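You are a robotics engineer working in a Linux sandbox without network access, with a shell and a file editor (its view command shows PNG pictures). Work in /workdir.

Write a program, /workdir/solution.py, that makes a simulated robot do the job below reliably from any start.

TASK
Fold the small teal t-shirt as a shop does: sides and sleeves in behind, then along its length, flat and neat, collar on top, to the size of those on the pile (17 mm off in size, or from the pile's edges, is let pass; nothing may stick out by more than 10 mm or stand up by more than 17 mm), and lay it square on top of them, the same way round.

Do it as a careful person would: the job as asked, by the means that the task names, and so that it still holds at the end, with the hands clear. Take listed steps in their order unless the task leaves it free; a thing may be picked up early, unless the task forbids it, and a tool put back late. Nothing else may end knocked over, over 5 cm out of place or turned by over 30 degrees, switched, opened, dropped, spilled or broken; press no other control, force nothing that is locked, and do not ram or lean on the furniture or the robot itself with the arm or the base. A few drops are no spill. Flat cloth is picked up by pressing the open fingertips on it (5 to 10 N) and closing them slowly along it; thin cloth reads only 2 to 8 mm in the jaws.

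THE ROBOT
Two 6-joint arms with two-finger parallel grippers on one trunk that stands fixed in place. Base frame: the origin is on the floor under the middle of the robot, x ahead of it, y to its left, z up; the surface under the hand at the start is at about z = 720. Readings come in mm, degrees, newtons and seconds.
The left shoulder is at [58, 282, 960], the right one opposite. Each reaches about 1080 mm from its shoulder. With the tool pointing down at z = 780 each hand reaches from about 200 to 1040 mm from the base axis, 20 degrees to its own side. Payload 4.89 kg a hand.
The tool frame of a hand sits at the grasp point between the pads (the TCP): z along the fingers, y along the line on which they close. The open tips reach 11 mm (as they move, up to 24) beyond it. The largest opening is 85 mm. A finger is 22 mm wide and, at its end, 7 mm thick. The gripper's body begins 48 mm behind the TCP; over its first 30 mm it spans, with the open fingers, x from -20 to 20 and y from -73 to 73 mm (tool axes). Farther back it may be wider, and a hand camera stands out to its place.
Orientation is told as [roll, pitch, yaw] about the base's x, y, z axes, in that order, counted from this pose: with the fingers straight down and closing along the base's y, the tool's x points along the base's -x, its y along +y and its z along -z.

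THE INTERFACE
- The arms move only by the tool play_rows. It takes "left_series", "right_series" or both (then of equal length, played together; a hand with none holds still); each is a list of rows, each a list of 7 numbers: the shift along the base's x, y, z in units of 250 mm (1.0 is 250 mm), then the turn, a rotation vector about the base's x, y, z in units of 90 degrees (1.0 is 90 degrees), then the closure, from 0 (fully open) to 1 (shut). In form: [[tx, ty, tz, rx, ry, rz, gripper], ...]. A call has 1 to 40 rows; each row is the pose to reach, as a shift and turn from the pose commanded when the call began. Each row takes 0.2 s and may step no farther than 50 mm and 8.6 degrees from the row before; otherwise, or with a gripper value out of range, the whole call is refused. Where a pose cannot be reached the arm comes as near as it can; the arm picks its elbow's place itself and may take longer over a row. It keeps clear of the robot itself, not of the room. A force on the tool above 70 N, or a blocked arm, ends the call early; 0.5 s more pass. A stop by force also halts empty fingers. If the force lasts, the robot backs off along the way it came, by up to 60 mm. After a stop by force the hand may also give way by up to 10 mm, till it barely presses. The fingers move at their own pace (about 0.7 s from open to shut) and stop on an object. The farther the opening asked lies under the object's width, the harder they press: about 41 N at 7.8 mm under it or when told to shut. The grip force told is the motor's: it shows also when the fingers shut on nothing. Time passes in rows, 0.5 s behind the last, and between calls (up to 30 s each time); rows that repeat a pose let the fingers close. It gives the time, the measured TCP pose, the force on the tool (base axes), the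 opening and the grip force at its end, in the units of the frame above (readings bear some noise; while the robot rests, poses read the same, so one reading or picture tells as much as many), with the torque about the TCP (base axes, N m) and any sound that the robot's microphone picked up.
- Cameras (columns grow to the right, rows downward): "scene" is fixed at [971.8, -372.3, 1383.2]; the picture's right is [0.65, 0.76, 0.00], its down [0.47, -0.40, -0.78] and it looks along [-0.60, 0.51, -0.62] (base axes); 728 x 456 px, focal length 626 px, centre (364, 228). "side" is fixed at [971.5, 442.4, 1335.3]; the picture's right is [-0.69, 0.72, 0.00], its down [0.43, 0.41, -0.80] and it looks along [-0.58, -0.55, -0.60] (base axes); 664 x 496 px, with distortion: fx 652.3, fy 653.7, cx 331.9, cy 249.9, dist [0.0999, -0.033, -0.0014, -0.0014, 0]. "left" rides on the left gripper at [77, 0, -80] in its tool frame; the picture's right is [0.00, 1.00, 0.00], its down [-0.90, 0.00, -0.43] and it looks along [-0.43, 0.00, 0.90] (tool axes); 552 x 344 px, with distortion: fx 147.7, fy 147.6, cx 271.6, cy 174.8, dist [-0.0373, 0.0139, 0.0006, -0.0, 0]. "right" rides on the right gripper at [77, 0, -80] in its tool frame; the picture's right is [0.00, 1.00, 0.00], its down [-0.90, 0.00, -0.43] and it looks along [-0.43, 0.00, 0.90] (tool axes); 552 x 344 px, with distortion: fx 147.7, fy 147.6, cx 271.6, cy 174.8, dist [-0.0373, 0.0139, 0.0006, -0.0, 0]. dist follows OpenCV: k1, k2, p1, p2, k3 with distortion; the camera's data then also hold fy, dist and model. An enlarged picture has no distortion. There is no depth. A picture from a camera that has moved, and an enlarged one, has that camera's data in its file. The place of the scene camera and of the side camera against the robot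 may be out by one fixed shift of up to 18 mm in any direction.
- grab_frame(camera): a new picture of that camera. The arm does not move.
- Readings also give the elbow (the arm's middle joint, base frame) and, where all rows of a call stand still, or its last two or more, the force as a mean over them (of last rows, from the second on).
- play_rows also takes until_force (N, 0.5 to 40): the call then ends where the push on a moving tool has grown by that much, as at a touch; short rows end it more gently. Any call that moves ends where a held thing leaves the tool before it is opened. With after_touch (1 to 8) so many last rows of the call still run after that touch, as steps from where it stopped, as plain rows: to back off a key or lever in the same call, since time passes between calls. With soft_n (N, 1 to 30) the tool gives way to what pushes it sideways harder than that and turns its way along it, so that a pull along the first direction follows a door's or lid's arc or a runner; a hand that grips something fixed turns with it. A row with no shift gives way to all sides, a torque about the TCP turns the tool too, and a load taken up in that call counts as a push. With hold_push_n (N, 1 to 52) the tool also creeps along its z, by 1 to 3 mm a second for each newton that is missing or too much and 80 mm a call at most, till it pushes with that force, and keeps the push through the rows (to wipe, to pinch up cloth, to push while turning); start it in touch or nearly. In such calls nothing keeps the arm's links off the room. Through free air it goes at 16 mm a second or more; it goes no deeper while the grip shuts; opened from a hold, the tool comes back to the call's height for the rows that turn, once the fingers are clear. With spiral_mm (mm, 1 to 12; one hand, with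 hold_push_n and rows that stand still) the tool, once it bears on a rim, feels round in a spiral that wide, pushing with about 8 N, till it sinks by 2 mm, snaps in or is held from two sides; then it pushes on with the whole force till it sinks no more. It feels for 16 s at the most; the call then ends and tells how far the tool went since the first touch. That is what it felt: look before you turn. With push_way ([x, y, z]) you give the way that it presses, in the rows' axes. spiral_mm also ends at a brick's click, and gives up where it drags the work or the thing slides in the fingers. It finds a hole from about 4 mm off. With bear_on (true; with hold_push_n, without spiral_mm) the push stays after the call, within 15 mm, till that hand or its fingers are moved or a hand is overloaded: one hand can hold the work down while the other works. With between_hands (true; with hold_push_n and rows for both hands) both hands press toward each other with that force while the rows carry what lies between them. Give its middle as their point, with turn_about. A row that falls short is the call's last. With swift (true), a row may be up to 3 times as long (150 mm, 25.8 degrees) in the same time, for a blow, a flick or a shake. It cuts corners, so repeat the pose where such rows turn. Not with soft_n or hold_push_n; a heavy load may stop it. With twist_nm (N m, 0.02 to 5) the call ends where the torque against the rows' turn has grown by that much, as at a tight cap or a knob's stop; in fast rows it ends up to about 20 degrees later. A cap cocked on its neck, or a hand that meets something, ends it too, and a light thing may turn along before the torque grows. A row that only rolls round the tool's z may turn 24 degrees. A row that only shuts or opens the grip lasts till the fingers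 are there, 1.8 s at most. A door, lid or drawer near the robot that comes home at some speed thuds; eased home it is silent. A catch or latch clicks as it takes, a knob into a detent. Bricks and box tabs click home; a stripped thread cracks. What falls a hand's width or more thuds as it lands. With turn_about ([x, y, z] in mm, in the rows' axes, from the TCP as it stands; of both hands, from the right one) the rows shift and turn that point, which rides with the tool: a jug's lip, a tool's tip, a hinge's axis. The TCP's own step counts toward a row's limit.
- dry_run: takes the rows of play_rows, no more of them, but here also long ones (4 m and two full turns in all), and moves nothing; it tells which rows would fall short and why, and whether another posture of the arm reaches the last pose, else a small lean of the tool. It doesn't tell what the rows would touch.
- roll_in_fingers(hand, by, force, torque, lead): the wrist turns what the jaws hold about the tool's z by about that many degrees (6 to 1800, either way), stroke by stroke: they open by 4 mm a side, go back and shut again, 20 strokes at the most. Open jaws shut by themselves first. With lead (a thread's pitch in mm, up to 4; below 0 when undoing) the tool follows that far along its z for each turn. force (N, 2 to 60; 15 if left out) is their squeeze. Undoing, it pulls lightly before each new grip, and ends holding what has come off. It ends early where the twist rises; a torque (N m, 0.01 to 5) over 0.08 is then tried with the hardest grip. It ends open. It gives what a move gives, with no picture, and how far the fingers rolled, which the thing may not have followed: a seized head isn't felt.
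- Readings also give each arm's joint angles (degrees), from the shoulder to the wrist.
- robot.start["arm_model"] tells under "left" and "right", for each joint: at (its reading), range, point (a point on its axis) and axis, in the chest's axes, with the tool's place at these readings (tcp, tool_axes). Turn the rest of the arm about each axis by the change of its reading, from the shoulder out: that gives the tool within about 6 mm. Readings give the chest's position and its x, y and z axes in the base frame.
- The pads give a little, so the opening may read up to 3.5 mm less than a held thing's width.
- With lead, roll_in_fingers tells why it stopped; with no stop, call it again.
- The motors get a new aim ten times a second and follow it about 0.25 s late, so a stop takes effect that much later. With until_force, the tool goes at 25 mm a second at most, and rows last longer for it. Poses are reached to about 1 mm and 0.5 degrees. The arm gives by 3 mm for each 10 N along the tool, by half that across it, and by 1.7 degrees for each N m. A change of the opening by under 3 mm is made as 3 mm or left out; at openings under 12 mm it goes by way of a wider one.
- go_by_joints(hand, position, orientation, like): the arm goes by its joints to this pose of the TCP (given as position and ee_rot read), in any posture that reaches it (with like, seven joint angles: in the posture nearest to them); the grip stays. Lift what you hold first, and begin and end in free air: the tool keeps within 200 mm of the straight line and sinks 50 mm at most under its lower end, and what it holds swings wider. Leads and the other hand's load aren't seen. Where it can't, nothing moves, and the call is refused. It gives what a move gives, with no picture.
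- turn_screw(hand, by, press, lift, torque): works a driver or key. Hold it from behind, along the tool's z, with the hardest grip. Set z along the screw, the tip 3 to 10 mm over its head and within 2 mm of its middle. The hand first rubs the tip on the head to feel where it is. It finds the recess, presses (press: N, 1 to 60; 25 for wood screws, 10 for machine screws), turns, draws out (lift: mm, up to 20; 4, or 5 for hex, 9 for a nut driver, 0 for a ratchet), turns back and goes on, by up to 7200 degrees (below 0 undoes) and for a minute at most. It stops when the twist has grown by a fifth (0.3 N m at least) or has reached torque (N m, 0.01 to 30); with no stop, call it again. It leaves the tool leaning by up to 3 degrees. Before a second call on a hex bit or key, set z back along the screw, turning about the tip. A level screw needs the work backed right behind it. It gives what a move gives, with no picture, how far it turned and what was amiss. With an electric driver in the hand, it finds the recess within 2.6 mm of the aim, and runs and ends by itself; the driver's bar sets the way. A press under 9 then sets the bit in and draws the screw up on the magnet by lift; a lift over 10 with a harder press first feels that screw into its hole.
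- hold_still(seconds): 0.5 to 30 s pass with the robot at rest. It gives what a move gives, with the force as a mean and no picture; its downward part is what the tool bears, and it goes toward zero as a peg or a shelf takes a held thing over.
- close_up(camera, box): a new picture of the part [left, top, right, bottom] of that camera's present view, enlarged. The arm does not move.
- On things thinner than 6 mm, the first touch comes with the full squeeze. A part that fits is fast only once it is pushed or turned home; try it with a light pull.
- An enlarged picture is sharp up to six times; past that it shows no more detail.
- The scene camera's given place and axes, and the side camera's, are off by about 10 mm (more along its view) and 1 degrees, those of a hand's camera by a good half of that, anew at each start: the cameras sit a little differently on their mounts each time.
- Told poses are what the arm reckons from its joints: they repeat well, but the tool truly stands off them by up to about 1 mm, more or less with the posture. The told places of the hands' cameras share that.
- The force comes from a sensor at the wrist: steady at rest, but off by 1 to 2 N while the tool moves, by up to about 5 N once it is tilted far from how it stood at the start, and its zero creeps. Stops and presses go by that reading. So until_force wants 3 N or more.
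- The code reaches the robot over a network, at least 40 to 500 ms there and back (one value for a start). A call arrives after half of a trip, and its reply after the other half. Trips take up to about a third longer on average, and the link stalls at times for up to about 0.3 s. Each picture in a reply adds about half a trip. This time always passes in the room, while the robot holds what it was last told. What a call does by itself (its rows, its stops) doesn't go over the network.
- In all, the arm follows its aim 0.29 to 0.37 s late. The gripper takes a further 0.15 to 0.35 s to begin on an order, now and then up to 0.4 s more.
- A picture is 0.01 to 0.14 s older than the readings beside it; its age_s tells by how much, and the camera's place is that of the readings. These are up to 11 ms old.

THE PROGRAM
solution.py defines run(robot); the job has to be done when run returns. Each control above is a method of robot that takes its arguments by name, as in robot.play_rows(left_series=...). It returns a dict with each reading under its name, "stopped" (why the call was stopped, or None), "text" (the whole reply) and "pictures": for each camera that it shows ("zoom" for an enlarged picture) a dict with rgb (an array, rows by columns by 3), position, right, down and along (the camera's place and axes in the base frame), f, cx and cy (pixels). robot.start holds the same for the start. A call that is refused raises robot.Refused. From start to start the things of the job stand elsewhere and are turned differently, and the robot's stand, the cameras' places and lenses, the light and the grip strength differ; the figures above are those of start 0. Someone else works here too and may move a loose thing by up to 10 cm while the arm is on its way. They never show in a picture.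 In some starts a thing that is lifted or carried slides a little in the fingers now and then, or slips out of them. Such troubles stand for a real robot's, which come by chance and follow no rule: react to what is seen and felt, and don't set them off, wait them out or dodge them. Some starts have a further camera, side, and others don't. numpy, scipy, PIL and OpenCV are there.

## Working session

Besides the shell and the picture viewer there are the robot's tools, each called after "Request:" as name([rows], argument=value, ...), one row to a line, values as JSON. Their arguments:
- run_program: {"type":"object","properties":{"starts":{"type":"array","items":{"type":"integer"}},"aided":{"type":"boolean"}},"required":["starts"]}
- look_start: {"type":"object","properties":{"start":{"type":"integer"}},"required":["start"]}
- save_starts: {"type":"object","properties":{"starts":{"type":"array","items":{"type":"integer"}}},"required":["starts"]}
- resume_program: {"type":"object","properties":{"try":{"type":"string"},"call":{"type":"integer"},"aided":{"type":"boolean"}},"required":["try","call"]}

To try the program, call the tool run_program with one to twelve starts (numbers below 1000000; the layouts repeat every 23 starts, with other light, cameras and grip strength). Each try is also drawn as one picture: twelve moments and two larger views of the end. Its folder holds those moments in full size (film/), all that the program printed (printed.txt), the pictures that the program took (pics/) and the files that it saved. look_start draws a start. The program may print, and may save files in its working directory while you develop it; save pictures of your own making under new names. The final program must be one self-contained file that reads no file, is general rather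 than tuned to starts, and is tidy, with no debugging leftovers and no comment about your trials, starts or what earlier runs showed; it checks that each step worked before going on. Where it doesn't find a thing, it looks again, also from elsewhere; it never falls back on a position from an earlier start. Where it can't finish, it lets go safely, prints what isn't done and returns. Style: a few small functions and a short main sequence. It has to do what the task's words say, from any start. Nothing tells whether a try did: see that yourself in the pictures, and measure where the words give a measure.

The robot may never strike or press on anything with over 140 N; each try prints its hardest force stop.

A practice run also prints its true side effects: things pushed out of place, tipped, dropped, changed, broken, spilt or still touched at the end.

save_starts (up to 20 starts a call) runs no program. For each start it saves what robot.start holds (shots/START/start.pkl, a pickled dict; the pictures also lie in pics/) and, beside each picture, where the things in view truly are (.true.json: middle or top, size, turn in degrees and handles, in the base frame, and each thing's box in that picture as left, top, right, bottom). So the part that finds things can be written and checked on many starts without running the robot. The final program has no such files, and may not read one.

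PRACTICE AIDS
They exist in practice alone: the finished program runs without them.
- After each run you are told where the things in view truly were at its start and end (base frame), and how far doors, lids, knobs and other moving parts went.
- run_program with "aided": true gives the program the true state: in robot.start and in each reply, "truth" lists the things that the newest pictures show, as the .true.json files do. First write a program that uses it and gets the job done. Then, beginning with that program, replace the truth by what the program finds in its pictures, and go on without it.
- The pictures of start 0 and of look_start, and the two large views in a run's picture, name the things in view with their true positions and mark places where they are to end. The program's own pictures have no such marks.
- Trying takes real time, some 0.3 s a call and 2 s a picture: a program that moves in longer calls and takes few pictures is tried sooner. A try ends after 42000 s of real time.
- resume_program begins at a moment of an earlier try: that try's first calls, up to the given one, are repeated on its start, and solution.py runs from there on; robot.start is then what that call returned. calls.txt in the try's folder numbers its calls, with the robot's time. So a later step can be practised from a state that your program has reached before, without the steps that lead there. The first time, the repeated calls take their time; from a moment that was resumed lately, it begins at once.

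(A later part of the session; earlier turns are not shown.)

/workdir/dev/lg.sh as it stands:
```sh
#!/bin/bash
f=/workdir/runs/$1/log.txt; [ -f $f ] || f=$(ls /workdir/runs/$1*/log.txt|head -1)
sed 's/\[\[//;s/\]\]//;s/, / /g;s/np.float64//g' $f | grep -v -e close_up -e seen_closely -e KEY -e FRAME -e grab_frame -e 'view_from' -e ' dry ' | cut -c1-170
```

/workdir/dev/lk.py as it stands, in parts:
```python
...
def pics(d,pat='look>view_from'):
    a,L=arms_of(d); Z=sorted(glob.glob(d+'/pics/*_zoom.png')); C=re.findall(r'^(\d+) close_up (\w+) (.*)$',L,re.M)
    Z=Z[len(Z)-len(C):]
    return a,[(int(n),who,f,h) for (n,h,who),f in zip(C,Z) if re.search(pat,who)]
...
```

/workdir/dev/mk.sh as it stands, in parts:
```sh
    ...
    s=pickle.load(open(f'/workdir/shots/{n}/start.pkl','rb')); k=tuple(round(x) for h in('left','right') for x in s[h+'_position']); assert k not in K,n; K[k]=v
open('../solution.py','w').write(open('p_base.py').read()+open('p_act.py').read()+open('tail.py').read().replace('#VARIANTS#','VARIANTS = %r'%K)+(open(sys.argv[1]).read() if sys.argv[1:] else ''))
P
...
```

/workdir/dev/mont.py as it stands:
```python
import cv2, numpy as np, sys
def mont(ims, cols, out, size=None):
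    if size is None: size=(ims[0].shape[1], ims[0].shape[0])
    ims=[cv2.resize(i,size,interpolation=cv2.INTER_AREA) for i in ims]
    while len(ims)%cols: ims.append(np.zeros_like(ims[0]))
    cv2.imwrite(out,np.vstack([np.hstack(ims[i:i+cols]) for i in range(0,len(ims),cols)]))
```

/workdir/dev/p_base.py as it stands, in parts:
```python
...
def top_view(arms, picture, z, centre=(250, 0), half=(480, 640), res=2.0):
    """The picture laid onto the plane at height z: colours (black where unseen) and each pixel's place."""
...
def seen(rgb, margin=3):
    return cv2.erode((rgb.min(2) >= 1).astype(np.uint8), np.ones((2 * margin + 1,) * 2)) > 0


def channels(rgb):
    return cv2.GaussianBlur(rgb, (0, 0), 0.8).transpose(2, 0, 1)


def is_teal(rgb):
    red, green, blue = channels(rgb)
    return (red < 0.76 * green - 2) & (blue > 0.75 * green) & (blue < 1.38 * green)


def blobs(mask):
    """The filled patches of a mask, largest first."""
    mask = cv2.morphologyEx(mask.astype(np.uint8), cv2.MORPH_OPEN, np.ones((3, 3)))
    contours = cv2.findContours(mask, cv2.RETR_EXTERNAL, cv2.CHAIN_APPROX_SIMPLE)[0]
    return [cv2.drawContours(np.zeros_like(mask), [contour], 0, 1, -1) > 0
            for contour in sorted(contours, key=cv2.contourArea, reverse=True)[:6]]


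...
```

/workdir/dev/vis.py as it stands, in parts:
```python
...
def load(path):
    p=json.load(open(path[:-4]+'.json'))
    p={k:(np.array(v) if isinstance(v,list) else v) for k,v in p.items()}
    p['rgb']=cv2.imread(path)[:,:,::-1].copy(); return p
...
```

View /workdir/dev/v.png

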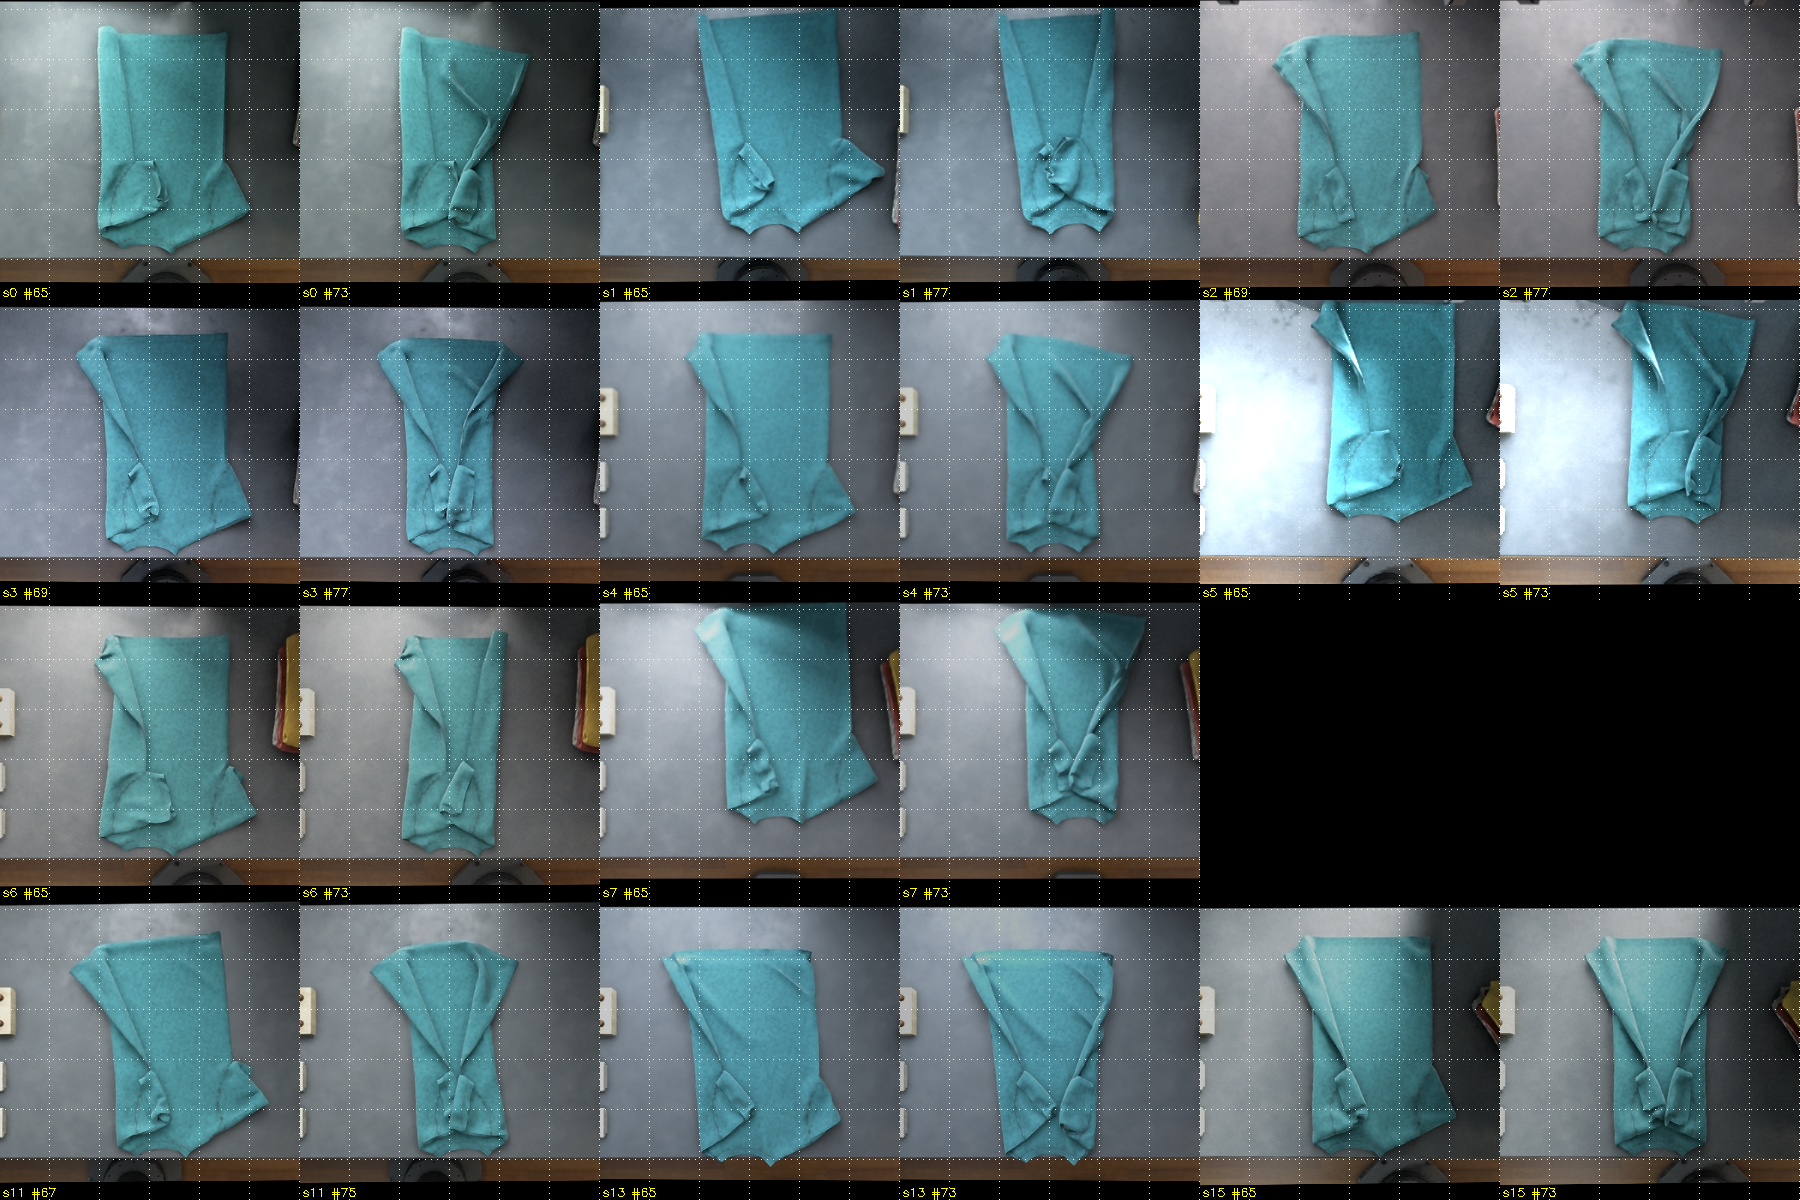

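```bash
cd /workdir/dev; for s in 0 1 2 3 4 5 6 7 11 13 15; do echo "s$s $(grep KEY ../runs/014_start$s/log.txt | cut -d'{' -f2- | cut -c1-250)"; done; for s in 0 1 3 6; do ./lg.sh 014_start$s | sed -n '/body_box/,/fold_length/p' | grep -v side_b | head -24; done; grep -n "def fold_side" -A22 p_act_014.py | head -60
```

```text
s0 'arc': 0.36, 'hem_depth': 19, 'sleeve_depth': 24, 'taper': 4, 'roll': 7, 'shoulder_depth': 20, 'loop': 11, 'loop2': 5, 'hitch': 10, 'side_depth': 32, 'side_gap': 46, 'over': 12, 'wall': 16, 'settle': 15, 'wipe': 0.6, 'open': 36}
s1 'arc': 0.36, 'hem_depth': 19, 'sleeve_depth': 24, 'taper': 0, 'roll': 7, 'shoulder_depth': 20, 'loop': 11, 'loop2': 5, 'hitch': 10, 'side_depth': 32, 'side_gap': 46, 'over': 12, 'wall': 16, 'settle': 15, 'wipe': 0.6, 'open': 36}
s2 'arc': 0.36, 'hem_depth': 19, 'sleeve_depth': 24, 'taper': 8, 'roll': 7, 'shoulder_depth': 20, 'loop': 11, 'loop2': 5, 'hitch': 10, 'side_depth': 32, 'side_gap': 46, 'over': 12, 'wall': 16, 'settle': 15, 'wipe': 0.6, 'open': 36}
s3 'arc': 0.28, 'hem_depth': 19, 'sleeve_depth': 24, 'taper': 4, 'roll': 7, 'shoulder_depth': 20, 'loop': 11, 'loop2': 5, 'hitch': 10, 'side_depth': 32, 'side_gap': 46, 'over': 12, 'wall': 16, 'settle': 15, 'wipe': 0.6, 'open': 36}
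s4 'arc': 0.45, 'hem_depth': 19, 'sleeve_depth': 24, 'taper': 4, 'roll': 7, 'shoulder_depth': 20, 'loop': 11, 'loop2': 5, 'hitch': 10, 'side_depth': 32, 'side_gap': 46, 'over': 12, 'wall': 16, 'settle': 15, 'wipe': 0.6, 'open': 36}
s5 'arc': 0.36, 'hem_depth': 19, 'sleeve_depth': 32, 'taper': 4, 'roll': 7, 'shoulder_depth': 20, 'loop': 11, 'loop2': 5, 'hitch': 10, 'side_depth': 32, 'side_gap': 46, 'over': 12, 'wall': 16, 'settle': 15, 'wipe': 0.6, 'open': 36}
s6 'arc': 0.36, 'hem_depth': 19, 'sleeve_depth': 24, 'taper': 4, 'roll': 7, 'shoulder_depth': 20, 'loop': 11, 'loop2': 5, 'hitch': 10, 'side_depth': 26, 'side_gap': 40, 'over': 12, 'wall': 16, 'settle': 15, 'wipe': 0.6, 'open': 36}
s7 'arc': 0.36, 'hem_depth': 19, 'sleeve_depth': 24, 'taper': 4, 'roll': 7, 'shoulder_depth': 20, 'loop': 11, 'loop2': 5, 'hitch': 10, 'side_depth': 32, 'side_gap': 46, 'over': 12, 'wall': 16, 'settle': 15, 'wipe': 0.6, 'open': 22}
s11 'arc': 0.28, 'hem_depth': 19, 'sleeve_depth': 24, 'taper': 8, 'roll': 7, 'shoulder_depth': 20, 'loop': 11, 'loop2': 5, 'hitch': 10, 'side_depth': 32, 'side_gap': 46, 'over': 12, 'wall': 16, 'settle': 15, 'wipe': 0.6, 'open': 36}
s13 'arc': 0.45, 'hem_depth': 19, 'sleeve_depth': 24, 'taper': 0, 'roll': 7, 'shoulder_depth': 20, 'loop': 11, 'loop2': 5, 'hitch': 10, 'side_depth': 32, 'side_gap': 46, 'over': 12, 'wall': 16, 'settle': 15, 'wipe': 0.6, 'open': 36}
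s15 'arc': 0.36, 'hem_depth': 19, 'sleeve_depth': 24, 'taper': 4, 'roll': 7, 'shoulder_depth': 20, 'loop': 11, 'loop2': 5, 'hitch': 10, 'side_depth': 38, 'side_gap': 54, 'over': 12, 'wall': 16, 'settle': 15, 'wipe': 0.6, 'open': 36}
   = body_box Box(centre=([238.29   2.43]) axis=([-1.  0.]) length=(444.6339221229807) width=(318.29142438795265))
58 [4897s t=129.7] fold_side>pinch l[124 223 112 0 0 0] F[0.0 0.2 0.0] w31.6 r[249 -320 300 0 0 0] F[0.2 -0.1 0.0] w85.2  
60 [4922s t=132.0] fold_side>pinch l[125 221 2 0 0 0] F[0.3 0.5 4.4] w31.6  
      T 447 162 10] [451 -160 4] [83 -175 7] [116 223 8 neck [26 0 2] open 0.93 top 744.0
61 [4980s t=134.1] fold_side>pinch l[125 221 17 0 0 0] F[0.0 0.7 -0.2] w2.4  
      T 448 162 10] [451 -159 4] [83 -175 7] [117 222 24 neck [28 2 2] open 0.94 top 747.0
62 [5051s t=136.7] fold_side>turn_over l[107 -16 14 -8 1 20] F[0.2 -0.5 1.4] w2.4  
      T 451 71 7] [451 -158 4] [83 -176 7] [99 -17 21 neck [27 1 2] open 0.73 top 755.0
63 [5096s t=139.0] fold_side>turn_over>let_go l[106 -45 84 -8 1 20] F[-0.2 -0.8 -0.4] w36.4  
      T 451 71 7] [451 -158 4] [83 -176 7] [104 -28 19 neck [27 1 2] open 0.74 top 748.0
66 [5116s t=144.9] fold_side>pinch l[248 321 300 0 0 0] F[-0.4 -0.1 0.3] w85.2 r[99 -192 112 0 0 0] F[0.5 -1.0 0.4] w32.4  
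68 [5142s t=147.3] fold_side>pinch r[100 -190 4 0 0 0] F[1.1 -0.5 4.6] w32.4  
      T 451 71 7] [451 -158 4] [81 -176 1] [104 -28 19 neck [27 1 2] open 0.74 top 748.0
69 [5208s t=149.4] fold_side>pinch r[99 -190 18 0 0 0] F[0.8 -0.3 0.1] w3.1  
      T 449 70 7] [453 -158 4] [81 -184 6] [106 -34 18 neck [28 -7 2] open 0.74 top 748.0
70 [5275s t=151.8] fold_side>turn_over r[87 -5 20 8 1 -20] F[-0.4 -1.0 0.5] w3.1  
      T 447 63 6] [404 -163 6] [74 -23 13] [106 -27 14 neck [27 -6 2] open 0.56 top 756.0
71 [5324s t=154.1] fold_side>turn_over>let_go r[85 25 91 8 1 -20] F[-0.3 -0.4 0.4] w36.0  
      T 447 63 6] [405 -164 3] [72 -28 15] [107 -32 14 neck [27 -6 2] open 0.57 top 756.0
74 [5352s t=161.9] fold_length>pinch l[45 86 112 -98 -1 -6] F[0.3 0.6 0.5] w32.4 r[33 -71 111 82 1 6] F[0.7 -0.8 0.2] w31.9  
   = body_box Box(centre=([276.19 -26.76]) axis=([-1.   -0.07]) length=(445.3287731250955) width=(322.48502621928685))
58 [4915s t=121.1] fold_side>pinch l[131 173 112 3 0 0] F[-1.1 -0.1 0.0] w32.4 r[251 -320 300 0 0 0] F[0.1 0.0 0.4] w85.2  
60 [4943s t=123.0] fold_side>pinch l[132 171 3 4 0 0] F[-1.8 0.4 6.5] w32.4  
      T 475 150 4] [500 -173 9] [169 -265 14] [130 170 4 neck [71 -46 2] open 0.93 top 745.0
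61 [4997s t=124.9] fold_side>pinch l[132 171 17 4 0 0] F[-1.1 0.2 -0.3] w2.9  
      T 475 150 4] [499 -173 9] [169 -265 14] [129 170 15 neck [71 -45 2] open 0.93 top 748.0
62 [5060s t=127.2] fold_side>turn_over l[145 -40 14 4 -1 20] F[-0.6 1.2 0.5] w2.9  
      T 483 85 5] [499 -173 9] [169 -265 14] [142 -39 11 neck [70 -48 2] open 0.75 top 745.0
63 [5110s t=129.4] fold_side>turn_over>let_go l[147 -70 84 4 -1 20] F[-1.0 1.2 0.1] w35.6  
      T 483 85 6] [499 -173 9] [169 -265 14] [146 -36 19 neck [70 -48 2] open 0.76 top 750.0
66 [5130s t=135.5] fold_side>pinch l[249 321 300 0 0 0] F[-1.3 -0.2 0.6] w85.2 r[176 -263 111 3 0 0] F[0.6 0.4 0.5] w32.0  
68 [5139s t=137.0] fold_side>pinch r[176 -261 55 3 0 -1] F[-0.2 1.9 3.9] w32.0 stopped in row 4 (right hand): the force on the tool passed  
69 [5152s t=138.9] fold_side>pinch r[176 -261 70 3 0 -1] F[0.2 0.5 0.2] w0.0  
70 [5157s t=140.2] fold_side>pinch l[249 321 300 0 0 0] F[-0.6 -0.4 0.5] w85.2 r[176 -262 111 4 0 0] F[1.0 0.1 -0.8] w32.0  
72 [5189s t=142.1] fold_side>pinch r[177 -257 5 4 0 0] F[1.6 2.4 9.8] w38.0  
      T 483 85 6] [499 -173 9] [170 -264 13] [146 -36 19 neck [70 -48 2] open 0.76 top 750.0
73 [5296s t=145.0] fold_side>pinch r[176 -257 17 4 0 0] F[0.3 1.5 -0.1] w2.9  
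      T 483 84 6] [500 -173 9] [172 -258 24] [147 -37 19 neck [72 -51 2] open 0.77 top 750.0
74 [5397s t=147.5] fold_side>turn_over r[159 -10 20 4 1 -20] F[-0.8 -1.5 1.5] w2.9  
      T 483 84 6] [496 -107 7] [156 -8 27] [146 -24 8 neck [71 -50 2] open 0.57 top 755.0
75 [5513s t=149.7] fold_side>turn_over>let_go r[157 19 89 4 1 -19] F[-0.3 -1.1 0.9] w36.8  
      T 483 84 6] [496 -108 8] [159 3 33] [148 -30 18 neck [71 -50 2] open 0.57 top 755.0
78 [5555s t=156.7] fold_length>pinch l[71 33 112 -86 1 -6] F[-0.6 -0.7 0.2] w31.6 r[75 -112 111 94 -1 6] F[1.0 0.7 0.0] w32.4  
   = body_box Box(centre=([238.57   0.22]) axis=([-1.    0.01]) length=(441.7550729164475) width=(316.2114234875148))
62 [4979s t=132.0] fold_side>pinch l[113 204 112 0 0 0] F[-0.1 -0.1 1.1] w32.0 r[250 -320 300 0 0 0] F[0.2 0.6 0.1] w85.3  
64 [5007s t=134.1] fold_side>pinch l[114 197 4 0 0 0] F[0.2 0.9 4.5] w32.0  
      T 449 151 4] [451 -159 8] [80 -170 4] [105 199 9 neck [28 5 2] open 0.92 top 745.0
65 [5066s t=136.1] fold_side>pinch l[113 197 18 -1 0 0] F[0.3 0.1 -0.3] w4.1  
      T 450 153 4] [451 -159 8] [80 -170 4] [103 198 24 neck [31 9 2] open 0.93 top 757.0
66 [5127s t=138.4] fold_side>turn_over l[96 0 14 -9 2 20] F[1.6 2.2 0.9] w4.1  
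      T 406 151 3] [451 -155 8] [79 -172 3] [87 0 21 neck [23 -3 2] open 0.75 top 754.0
67 [5175s t=140.4] fold_side>turn_over>let_go l[95 -30 85 -9 2 20] F[1.7 1.8 -0.4] w36.0  
      T 406 151 3] [451 -155 8] [79 -172 3] [87 2 21 neck [23 -3 2] open 0.75 top 749.0
70 [5191s t=146.0] fold_side>pinch l[249 320 300 0 0 0] F[0.3 -0.3 0.3] w85.3 r[86 -196 111 -1 0 0] F[1.3 0.6 -0.2] w32.3  
72 [5221s t=148.1] fold_side>pinch r[86 -187 3 -1 0 0] F[-1.0 -0.8 6.0] w32.3  
      T 406 151 3] [451 -155 8] [79 -172 0] [87 2 21 neck [23 -3 2] open 0.75 top 749.0
73 [5281s t=150.2] fold_side>pinch r[86 -186 17 -1 0 0] F[0.4 0.5 -0.2] w3.1  
      T 404 151 3] [453 -155 8] [82 -175 1] [87 -4 21 neck [24 -13 2] open 0.75 top 754.0
74 [5358s t=152.4] fold_side>turn_over r[75 -7 20 7 1 -20] F[1.5 0.8 0.2] w3.1  
      T 405 149 4] [393 -148 7] [72 -21 8] [86 9 19 neck [20 -5 2] open 0.55 top 757.0
75 [5421s t=154.4] fold_side>turn_over>let_go r[74 23 90 7 1 -20] F[1.6 1.4 0.2] w36.4  
      T 405 149 4] [393 -147 7] [74 -28 13] [86 12 21 neck [21 -5 2] open 0.55 top 760.0
78 [5450s t=161.8] fold_length>pinch l[33 65 112 -89 0 -6] F[0.5 -0.1 0.3] w32.3 r[26 -70 111 90 0 6] F[-0.3 0.1 0.0] w32.3  
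   = body_box Box(centre=([237.5   -7.55]) axis=([-1.    0.09]) length=(449.7210757717587) width=(309.10172841815097))
58 [4869s t=127.1] fold_side>pinch l[120 227 111 -5 0 0] F[0.2 -0.4 0.6] w31.6 r[249 -320 300 0 0 0] F[-0.5 0.0 0.6] w85.2  
60 [4891s t=129.1] fold_side>pinch l[120 226 2 -5 0 0] F[1.1 -0.7 3.4] w31.6  
      T 447 143 2] [448 -158 8] [85 -191 1] [115 219 13 neck [25 -2 2] open 0.95 top 741.0
61 [4941s t=131.1] fold_side>pinch l[120 226 17 -5 0 0] F[0.1 -0.1 0.1] w3.1  
      T 447 143 2] [448 -157 9] [85 -191 1] [116 226 26 neck [27 1 2] open 0.94 top 757.0
62 [5007s t=133.7] fold_side>turn_over l[82 -18 13 -13 3 20] F[-1.4 -0.8 2.7] w3.1  
      T 390 113 4] [447 -156 10] [85 -191 1] [77 -20 22 neck [25 -2 2] open 0.71 top 759.0
63 [5053s t=136.0] fold_side>turn_over>let_go l[77 -46 84 -13 3 20] F[-1.6 -0.3 1.5] w36.4  
      T 391 113 4] [447 -156 10] [85 -191 1] [80 -39 18 neck [25 -2 2] open 0.71 top 754.0
66 [5070s t=141.7] fold_side>pinch l[249 321 300 0 0 0] F[0.5 -0.7 1.1] w84.8 r[88 -202 112 -5 0 0] F[-0.2 0.2 0.0] w31.9  
68 [5100s t=143.8] fold_side>pinch r[89 -195 3 -5 0 0] F[-1.0 -0.4 3.5] w31.9  
69 [5159s t=145.7] fold_side>pinch r[88 -195 18 -5 0 0] F[0.0 0.6 0.1] w3.1  
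      T 391 113 4] [449 -156 9] [87 -195 4] [79 -44 17 neck [24 -8 2] open 0.72 top 754.0
70 [5245s t=148.8] fold_side>turn_over r[92 7 21 3 0 -20] F[0.0 0.3 0.1] w3.1  
      T 391 113 4] [452 -86 8] [91 -2 14] [82 -38 15 neck [24 -8 2] open 0.53 top 756.0
71 [5301s t=151.9] fold_side>turn_over>let_go r[92 38 90 3 0 -19] F[-0.2 0.0 0.0] w36.0  
      T 391 113 4] [452 -86 8] [93 -9 25] [82 -41 14 neck [24 -8 2] open 0.53 top 753.0
74 [5325s t=159.3] fold_length>pinch l[39 76 111 -93 0 -6] F[-0.1 0.1 0.0] w31.9 r[23 -68 112 87 0 6] F[-0.2 0.1 0.2] w31.6  
252:def fold_side(arms, points, body, hand, width, z):
253-    """Turns one side over, first near the hem, then by its sleeve."""
254-    outward = -perp(body.axis) * SIDE[hand]
255-    crease = body.centre + outward * width / 2
256-    station = TUNE['station'] - body.length / 2
257-    bound = profile(points, body.centre, body.axis, [station])[0, int(hand == 'right')]
258-    edge, tip = body.centre + body.axis * station + perp(body.axis) * bound, sleeve_tip(points, body, outward)
259-    pinch(arms, {hand: Grip(edge, outward, 0)}, TUNE['edge_depth'])
260-    target = mirrored(edge - outward * TUNE['edge_depth'], crease + outward * TUNE['edge_roll'], outward) + body.axis * TUNE['edge_slack']
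261-    turn_over(arms, {hand: pose(target, 14, arms.at[hand][3])}, TUNE['edge_lean'], TUNE['edge_arc'])
262-    moved = sleeve_tip(look(arms, body.centre, hand), body, outward)
263-    pinch(arms, {hand: Grip(moved, outward, 0)}, TUNE['sleeve_depth'])
264-    target = mirrored(tip - outward * TUNE['sleeve_depth'], crease + outward * TUNE['roll'], outward)
265-    turn_over(arms, {hand: pose(target, z, arms.at[hand][3])}, TUNE['sleeve_lean'], TUNE['arc'])
266-
267-
268-def fold_length(arms, points, pile):
269-    """Turns the collar end over onto the hem, after drawing the strip near enough for both arms."""
270-    strip = fit_box(points, -AHEAD)
271-    grips = {}
272-    for hand in HANDS:
273-        outward = -perp(strip.axis) * SIDE[hand]
274-        across = (points - strip.centre) @ outward
```

```bash
cd /workdir/dev; python3 - <<'P'
from lk import *
ims=[]
for s in (16,17,22):
    d=f'../runs/016_start{s}'; a,P=pics(d,'.')
    Q=[p for p in P if p[3] in('scene','side')]
    print(s,[(p[0],p[3]) for p in Q])
    cam='scene'
    for p in [q for q in Q if q[3]==cam][-4:]+[q for q in Q if q[3]=='side'][-1:]:
        im=cv2.imread(p[2]); ims.append(im)
    while len(ims)%5: ims.append(np.zeros((10,10,3),np.uint8))
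mont(ims,5,'v.png',(400,320))
P
```

```text
16 [(97, 'scene'), (98, 'side'), (110, 'scene'), (111, 'side'), (113, 'scene'), (114, 'side'), (116, 'scene'), (117, 'side'), (120, 'scene'), (121, 'side')]
17 [(97, 'scene'), (98, 'side'), (110, 'scene'), (111, 'side'), (113, 'scene'), (115, 'scene'), (116, 'side'), (119, 'scene'), (120, 'side')]
22 [(97, 'scene'), (98, 'side'), (110, 'scene'), (111, 'side'), (113, 'side'), (115, 'scene'), (116, 'side'), (119, 'side')]
```

View /workdir/dev/v.png

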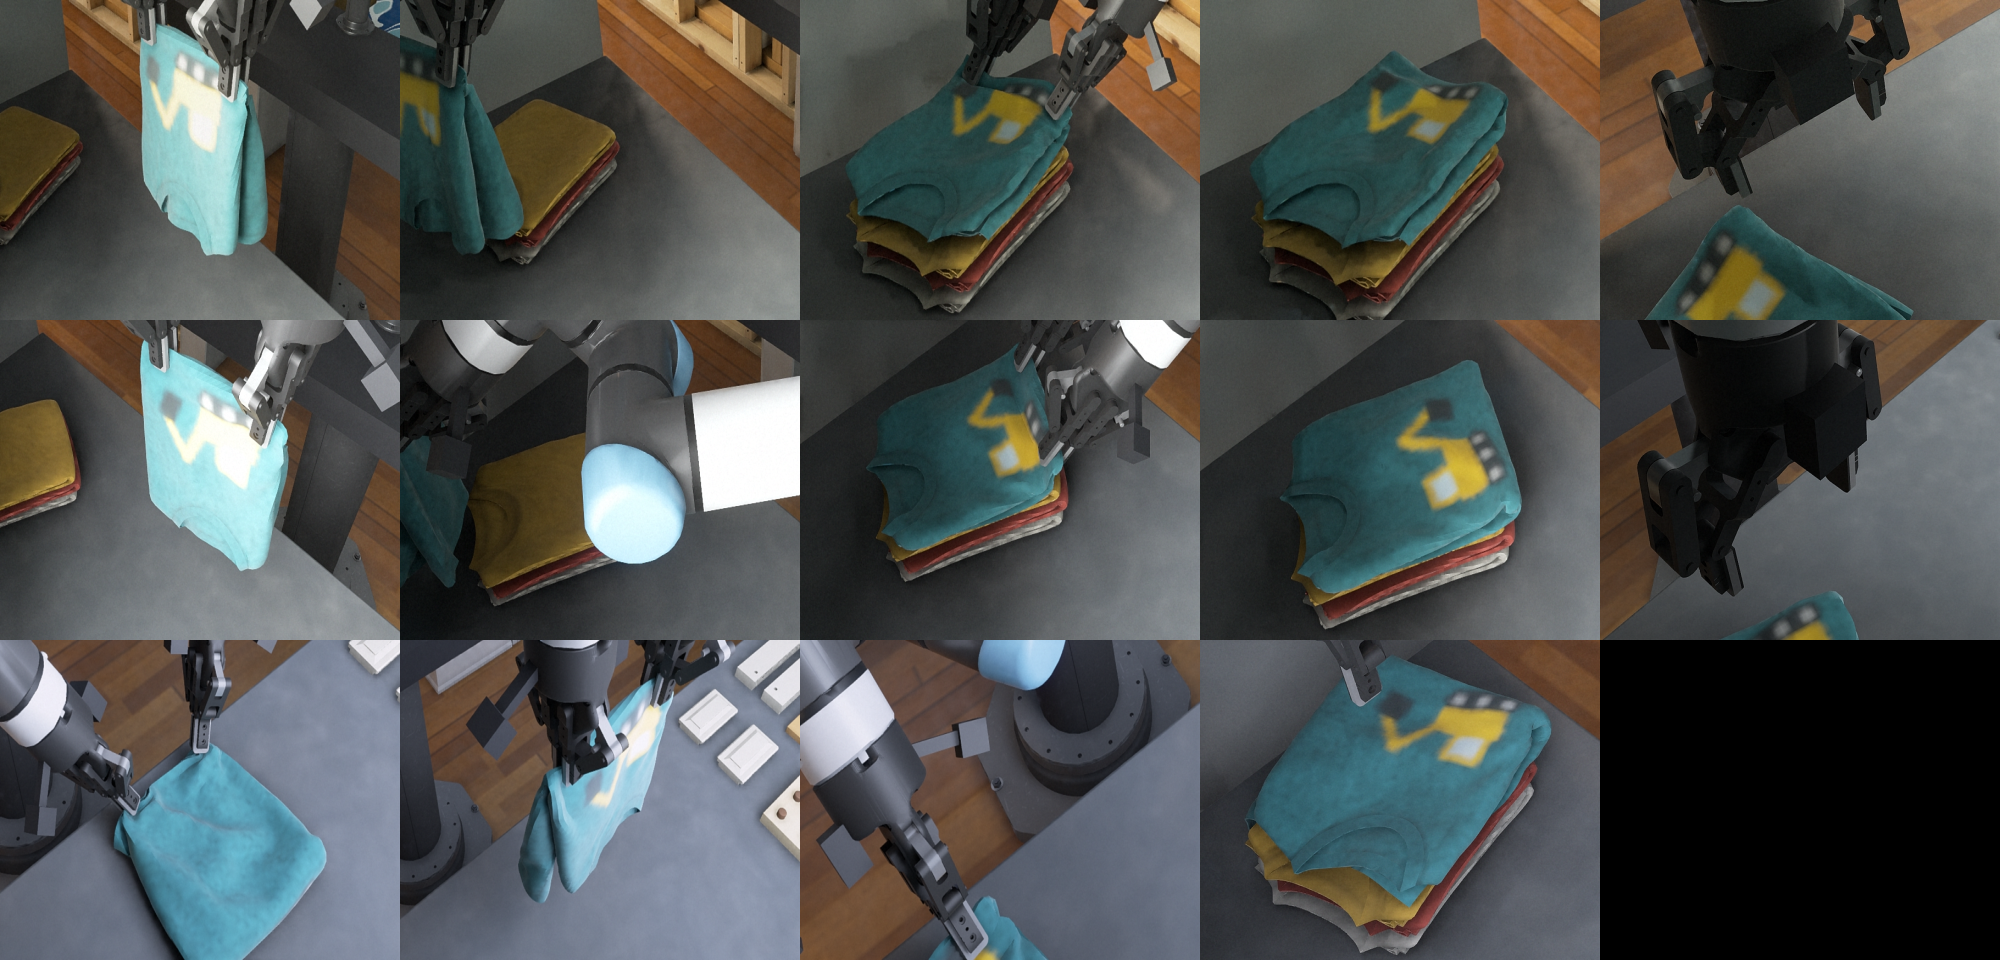

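```bash
cd /workdir/dev; cat > m1.py <<'P'
from lk import *
ims=[]
for run,s,i in [('016',21,3),('016',8,3),('016',8,6),('016',7,5),('014',5,4),('016',14,3),('016',13,3),('016',21,6)]:
    a,P=pics(f'../runs/{run}_start{s}'); p=P[i]
    rgb,grid=top_view(a,dict(load(p[2]),hand=p[3]),6,(240,0),(300,300),2.4)
    r,g,b=channels(rgb); m=is_teal(rgb)
    lin=(np.array([r,g,b])/255)**2.2
    q=np.log((r+3)/(g+3))
    ims+= [np.clip(rgb,0,255).astype(np.uint8)[::-1,::-1,::-1], np.dstack([m*255]*3).astype(np.uint8)[::-1,::-1], cv2.applyColorMap(np.clip(128-q*400,0,255).astype(np.uint8),cv2.COLORMAP_JET)[::-1,::-1]]
mont([np.ascontiguousarray(i) for i in ims],6,'v.png',(250,250))
P
python3 m1.py
```

```text
(no output)
```

View /workdir/dev/v.png

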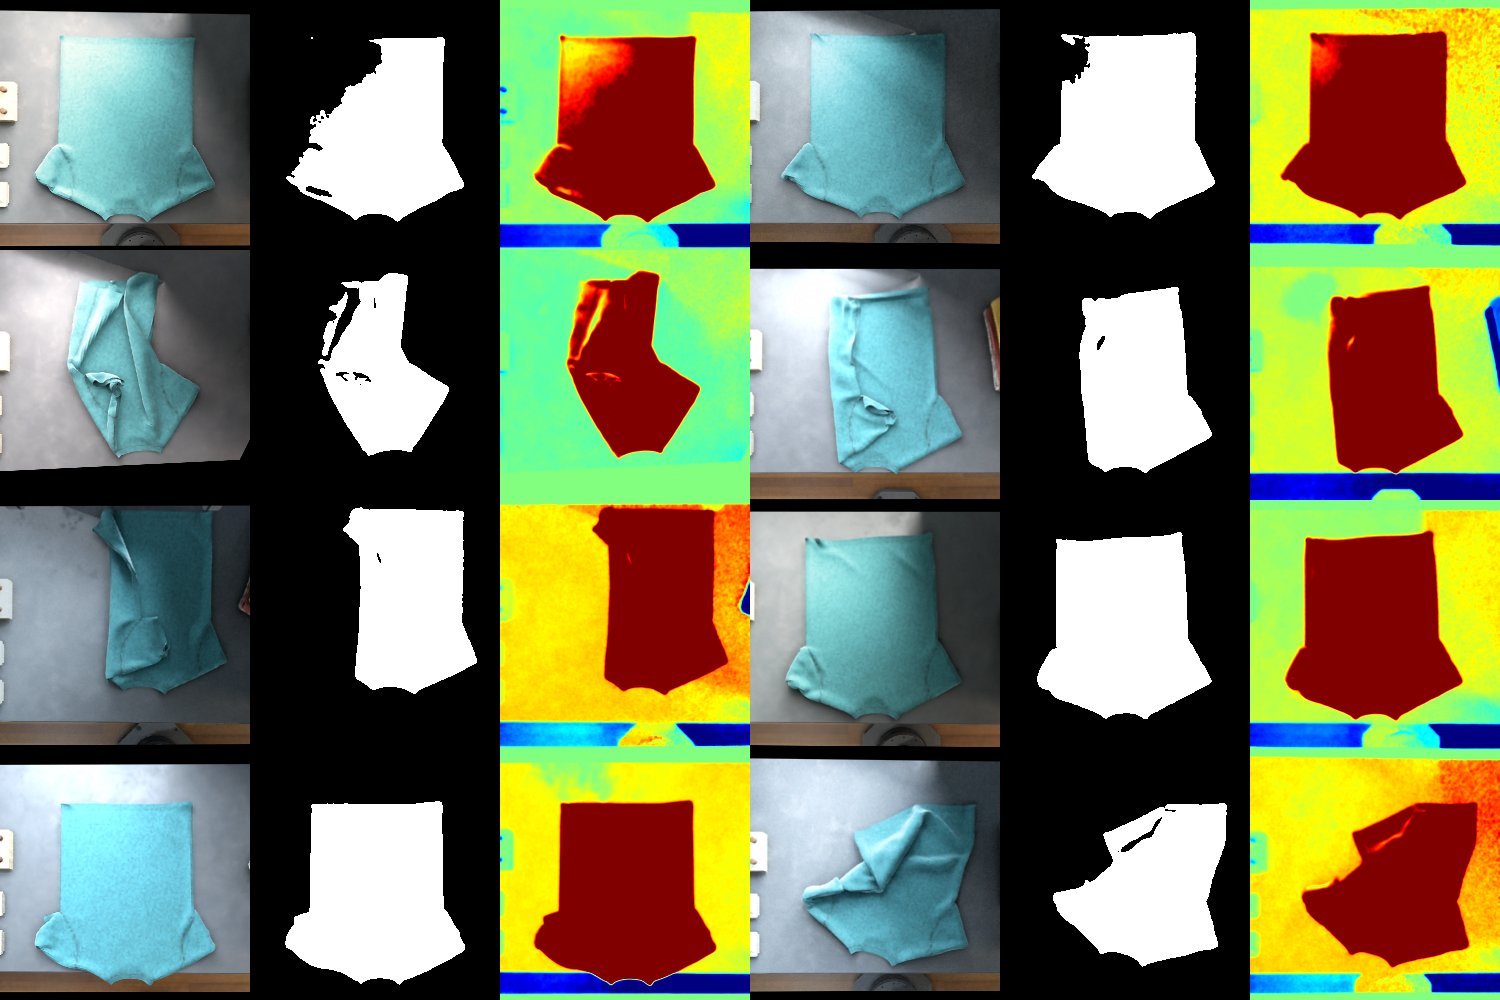

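```bash
cd /workdir/dev; cat > m2.py <<'P'
from lk import *
for run,s,i in [('016',21,3),('016',8,3),('016',8,6),('016',7,5),('014',5,4),('016',13,3),('016',21,6)]:
    a,P=pics(f'../runs/{run}_start{s}'); p=P[i]
    rgb,grid=top_view(a,dict(load(p[2]),hand=p[3]),6,(240,0),(230,280),2)
    r,g,b=channels(rgb); m=is_teal(rgb)
    hull=cv2.fillConvexPoly(np.zeros(m.shape,np.uint8),cv2.convexHull(np.argwhere(blobs(m)[0])[:,::-1].astype(np.int32)),1)>0
    inner=(np.abs(grid[...,1])<135)&(grid[...,0]>100)&(grid[...,0]<430)&hull if i==3 else cv2.erode(blobs(m)[0].astype(np.uint8),np.ones((7,7)))>0
    out=~(cv2.dilate(hull.astype(np.uint8),np.ones((15,15)))>0)&seen(rgb)&(np.abs(grid[...,1])<250)
    print(run,s,i)
    for name,k in(('shirt',inner),('table',out)):
        print('  ',name,' '.join(f'{lo}:{np.percentile((r/g)[k&(g>=lo)&(g<lo+20)],90 if name=="shirt" else 3):.2f}' for lo in range(20,260,20) if (k&(g>=lo)&(g<lo+20)).sum()>20))
P
python3 m2.py
```

```text
016 21 3
   shirt 100:0.59 120:0.57 140:0.58 160:0.60 180:0.61 200:0.65 220:0.76 240:0.83
   table 40:0.92 60:0.95 80:0.97 120:0.98 140:0.98 160:0.98 180:0.98 200:0.94 220:0.80 240:0.81
016 8 3
   shirt 60:0.51 80:0.53 100:0.54 120:0.55 140:0.56 160:0.57 180:0.59 200:0.64 220:0.78 240:0.81
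   table 40:0.87 60:0.91 80:0.93 100:0.92 120:0.92 140:0.93 160:0.92 180:0.93 200:0.83 220:0.70 240:0.81
016 8 6
   shirt 60:0.57 80:0.60 100:0.64 120:0.62 140:0.63 160:0.64 180:0.65 200:0.72 220:0.79 240:0.86
   table 40:0.97 60:0.99 80:1.01 100:1.01 120:1.01 140:1.01 160:1.01 180:1.01 200:1.01 220:1.00 240:0.94
016 7 5
   shirt 60:0.55 80:0.52 100:0.55 120:0.56 140:0.58 160:0.59 180:0.58 200:0.59 220:0.61 240:0.70
   table 40:0.91 60:0.90 80:0.93 100:0.94 120:0.94 140:0.94 160:0.94 180:0.94 200:0.94 220:0.95 240:0.96
014 5 4
   shirt 40:0.46 60:0.46 80:0.52 100:0.53 120:0.55 140:0.56 160:0.57 180:0.79
   table 40:0.82 60:0.89 80:0.88 100:0.89 120:0.89 140:0.89 160:0.90
016 13 3
   shirt 180:0.55 200:0.55 220:0.55 240:0.59
   table 100:0.90 120:0.91 140:0.91 160:0.91 180:0.91 200:0.91 220:0.91 240:0.92
016 21 6
   shirt 40:0.44 60:0.49 80:0.51 100:0.52 120:0.52 140:0.55 160:0.56 180:0.57 200:0.60 220:0.70 240:0.82
   table 40:0.81 60:0.83 80:0.85 100:0.86 120:0.88 140:0.89 160:0.89 180:0.89 200:0.90 220:0.91 240:0.93/workdir/dev/m2.py:11: RuntimeWarning: invalid value encountered in divide
  print('  ',name,' '.join(f'{lo}:{np.percentile((r/g)[k&(g>=lo)&(g<lo+20)],90 if name=="shirt" else 3):.2f}' for lo in range(20,260,20) if (k&(g>=lo)&(g<lo+20)).sum()>20))
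```

```bash
cd /workdir/dev; cp p_base.py p_base_016.py; cp p_act.py p_act_016.py; python3 - <<'P'
s=open('p_base.py').read()
old=s[s.index('def is_teal(rgb):'):s.index('def blobs(mask):')]
new='''def is_teal(rgb):
    """Where the picture is teal, allowing for its colour cast and its compressed highlights."""
    light = np.minimum(channels(rgb), 250)
    red, green, blue = np.where(light > 200, 200 - 55 * np.log(1 - (light - 200) / 56), light)
    grey = (red > 0.8 * green) & (red < 1.12 * green) & (green > 60) & (green < 220)
    cast = np.median(red[grey] / green[grey]) if grey.sum() > 200 else 0.95
    return (red < 0.81 * cast * green - 2) & (blue > 0.75 * green) & (blue < 1.38 * green)


'''
open('p_base.py','w').write(s.replace(old,new))
P
cat > m3.py <<'P'
from lk import *
import p_base_016 as old
R=[]
for d in sorted(glob.glob('../runs/016_*')+glob.glob('../runs/014_*')):
    a,P=pics(d)
    for p in P:
        rgb,grid=top_view(a,dict(load(p[2]),hand=p[3]),6,(240,-50),(300,400),2.4)
        m,n=blobs(is_teal(rgb)),blobs(old.is_teal(rgb))
        if m and n: R.append(((m[0]^n[0]).sum(),d[-11:],p[0],rgb,m[0],n[0]))
R.sort(key=lambda r:-r[0]); print([r[:3] for r in R[:16]],len(R))
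ims=[]
for r in R[:12]:
    im=np.clip(r[3],0,255).astype(np.uint8)[...,::-1].copy()
    for m,c in((r[5],(0,0,255)),(r[4],(0,255,255))): cv2.drawContours(im,cv2.findContours(m.astype(np.uint8),0,1)[0],-1,c,1)
    ims.append(im[::-1,::-1].copy())
mont(ims,4,'v.png',(334,250))
P
python3 m3.py
```

```text
[(np.int64(4369), '016_start21', 54), (np.int64(2625), '016_start21', 62), (np.int64(2012), '/016_start8', 80), (np.int64(1929), '016_start21', 90), (np.int64(1795), '016_start21', 72), (np.int64(1639), '016_start21', 35), (np.int64(1086), '/016_start8', 54), (np.int64(954), '/014_start6', 57), (np.int64(888), '016_start21', 24), (np.int64(806), '/016_start8', 62), (np.int64(780), '/016_start8', 90), (np.int64(654), '/014_start7', 57), (np.int64(628), '014_start15', 57), (np.int64(587), '/014_start6', 25), (np.int64(568), '/014_start7', 65), (np.int64(566), '/014_start7', 73)] 205
```

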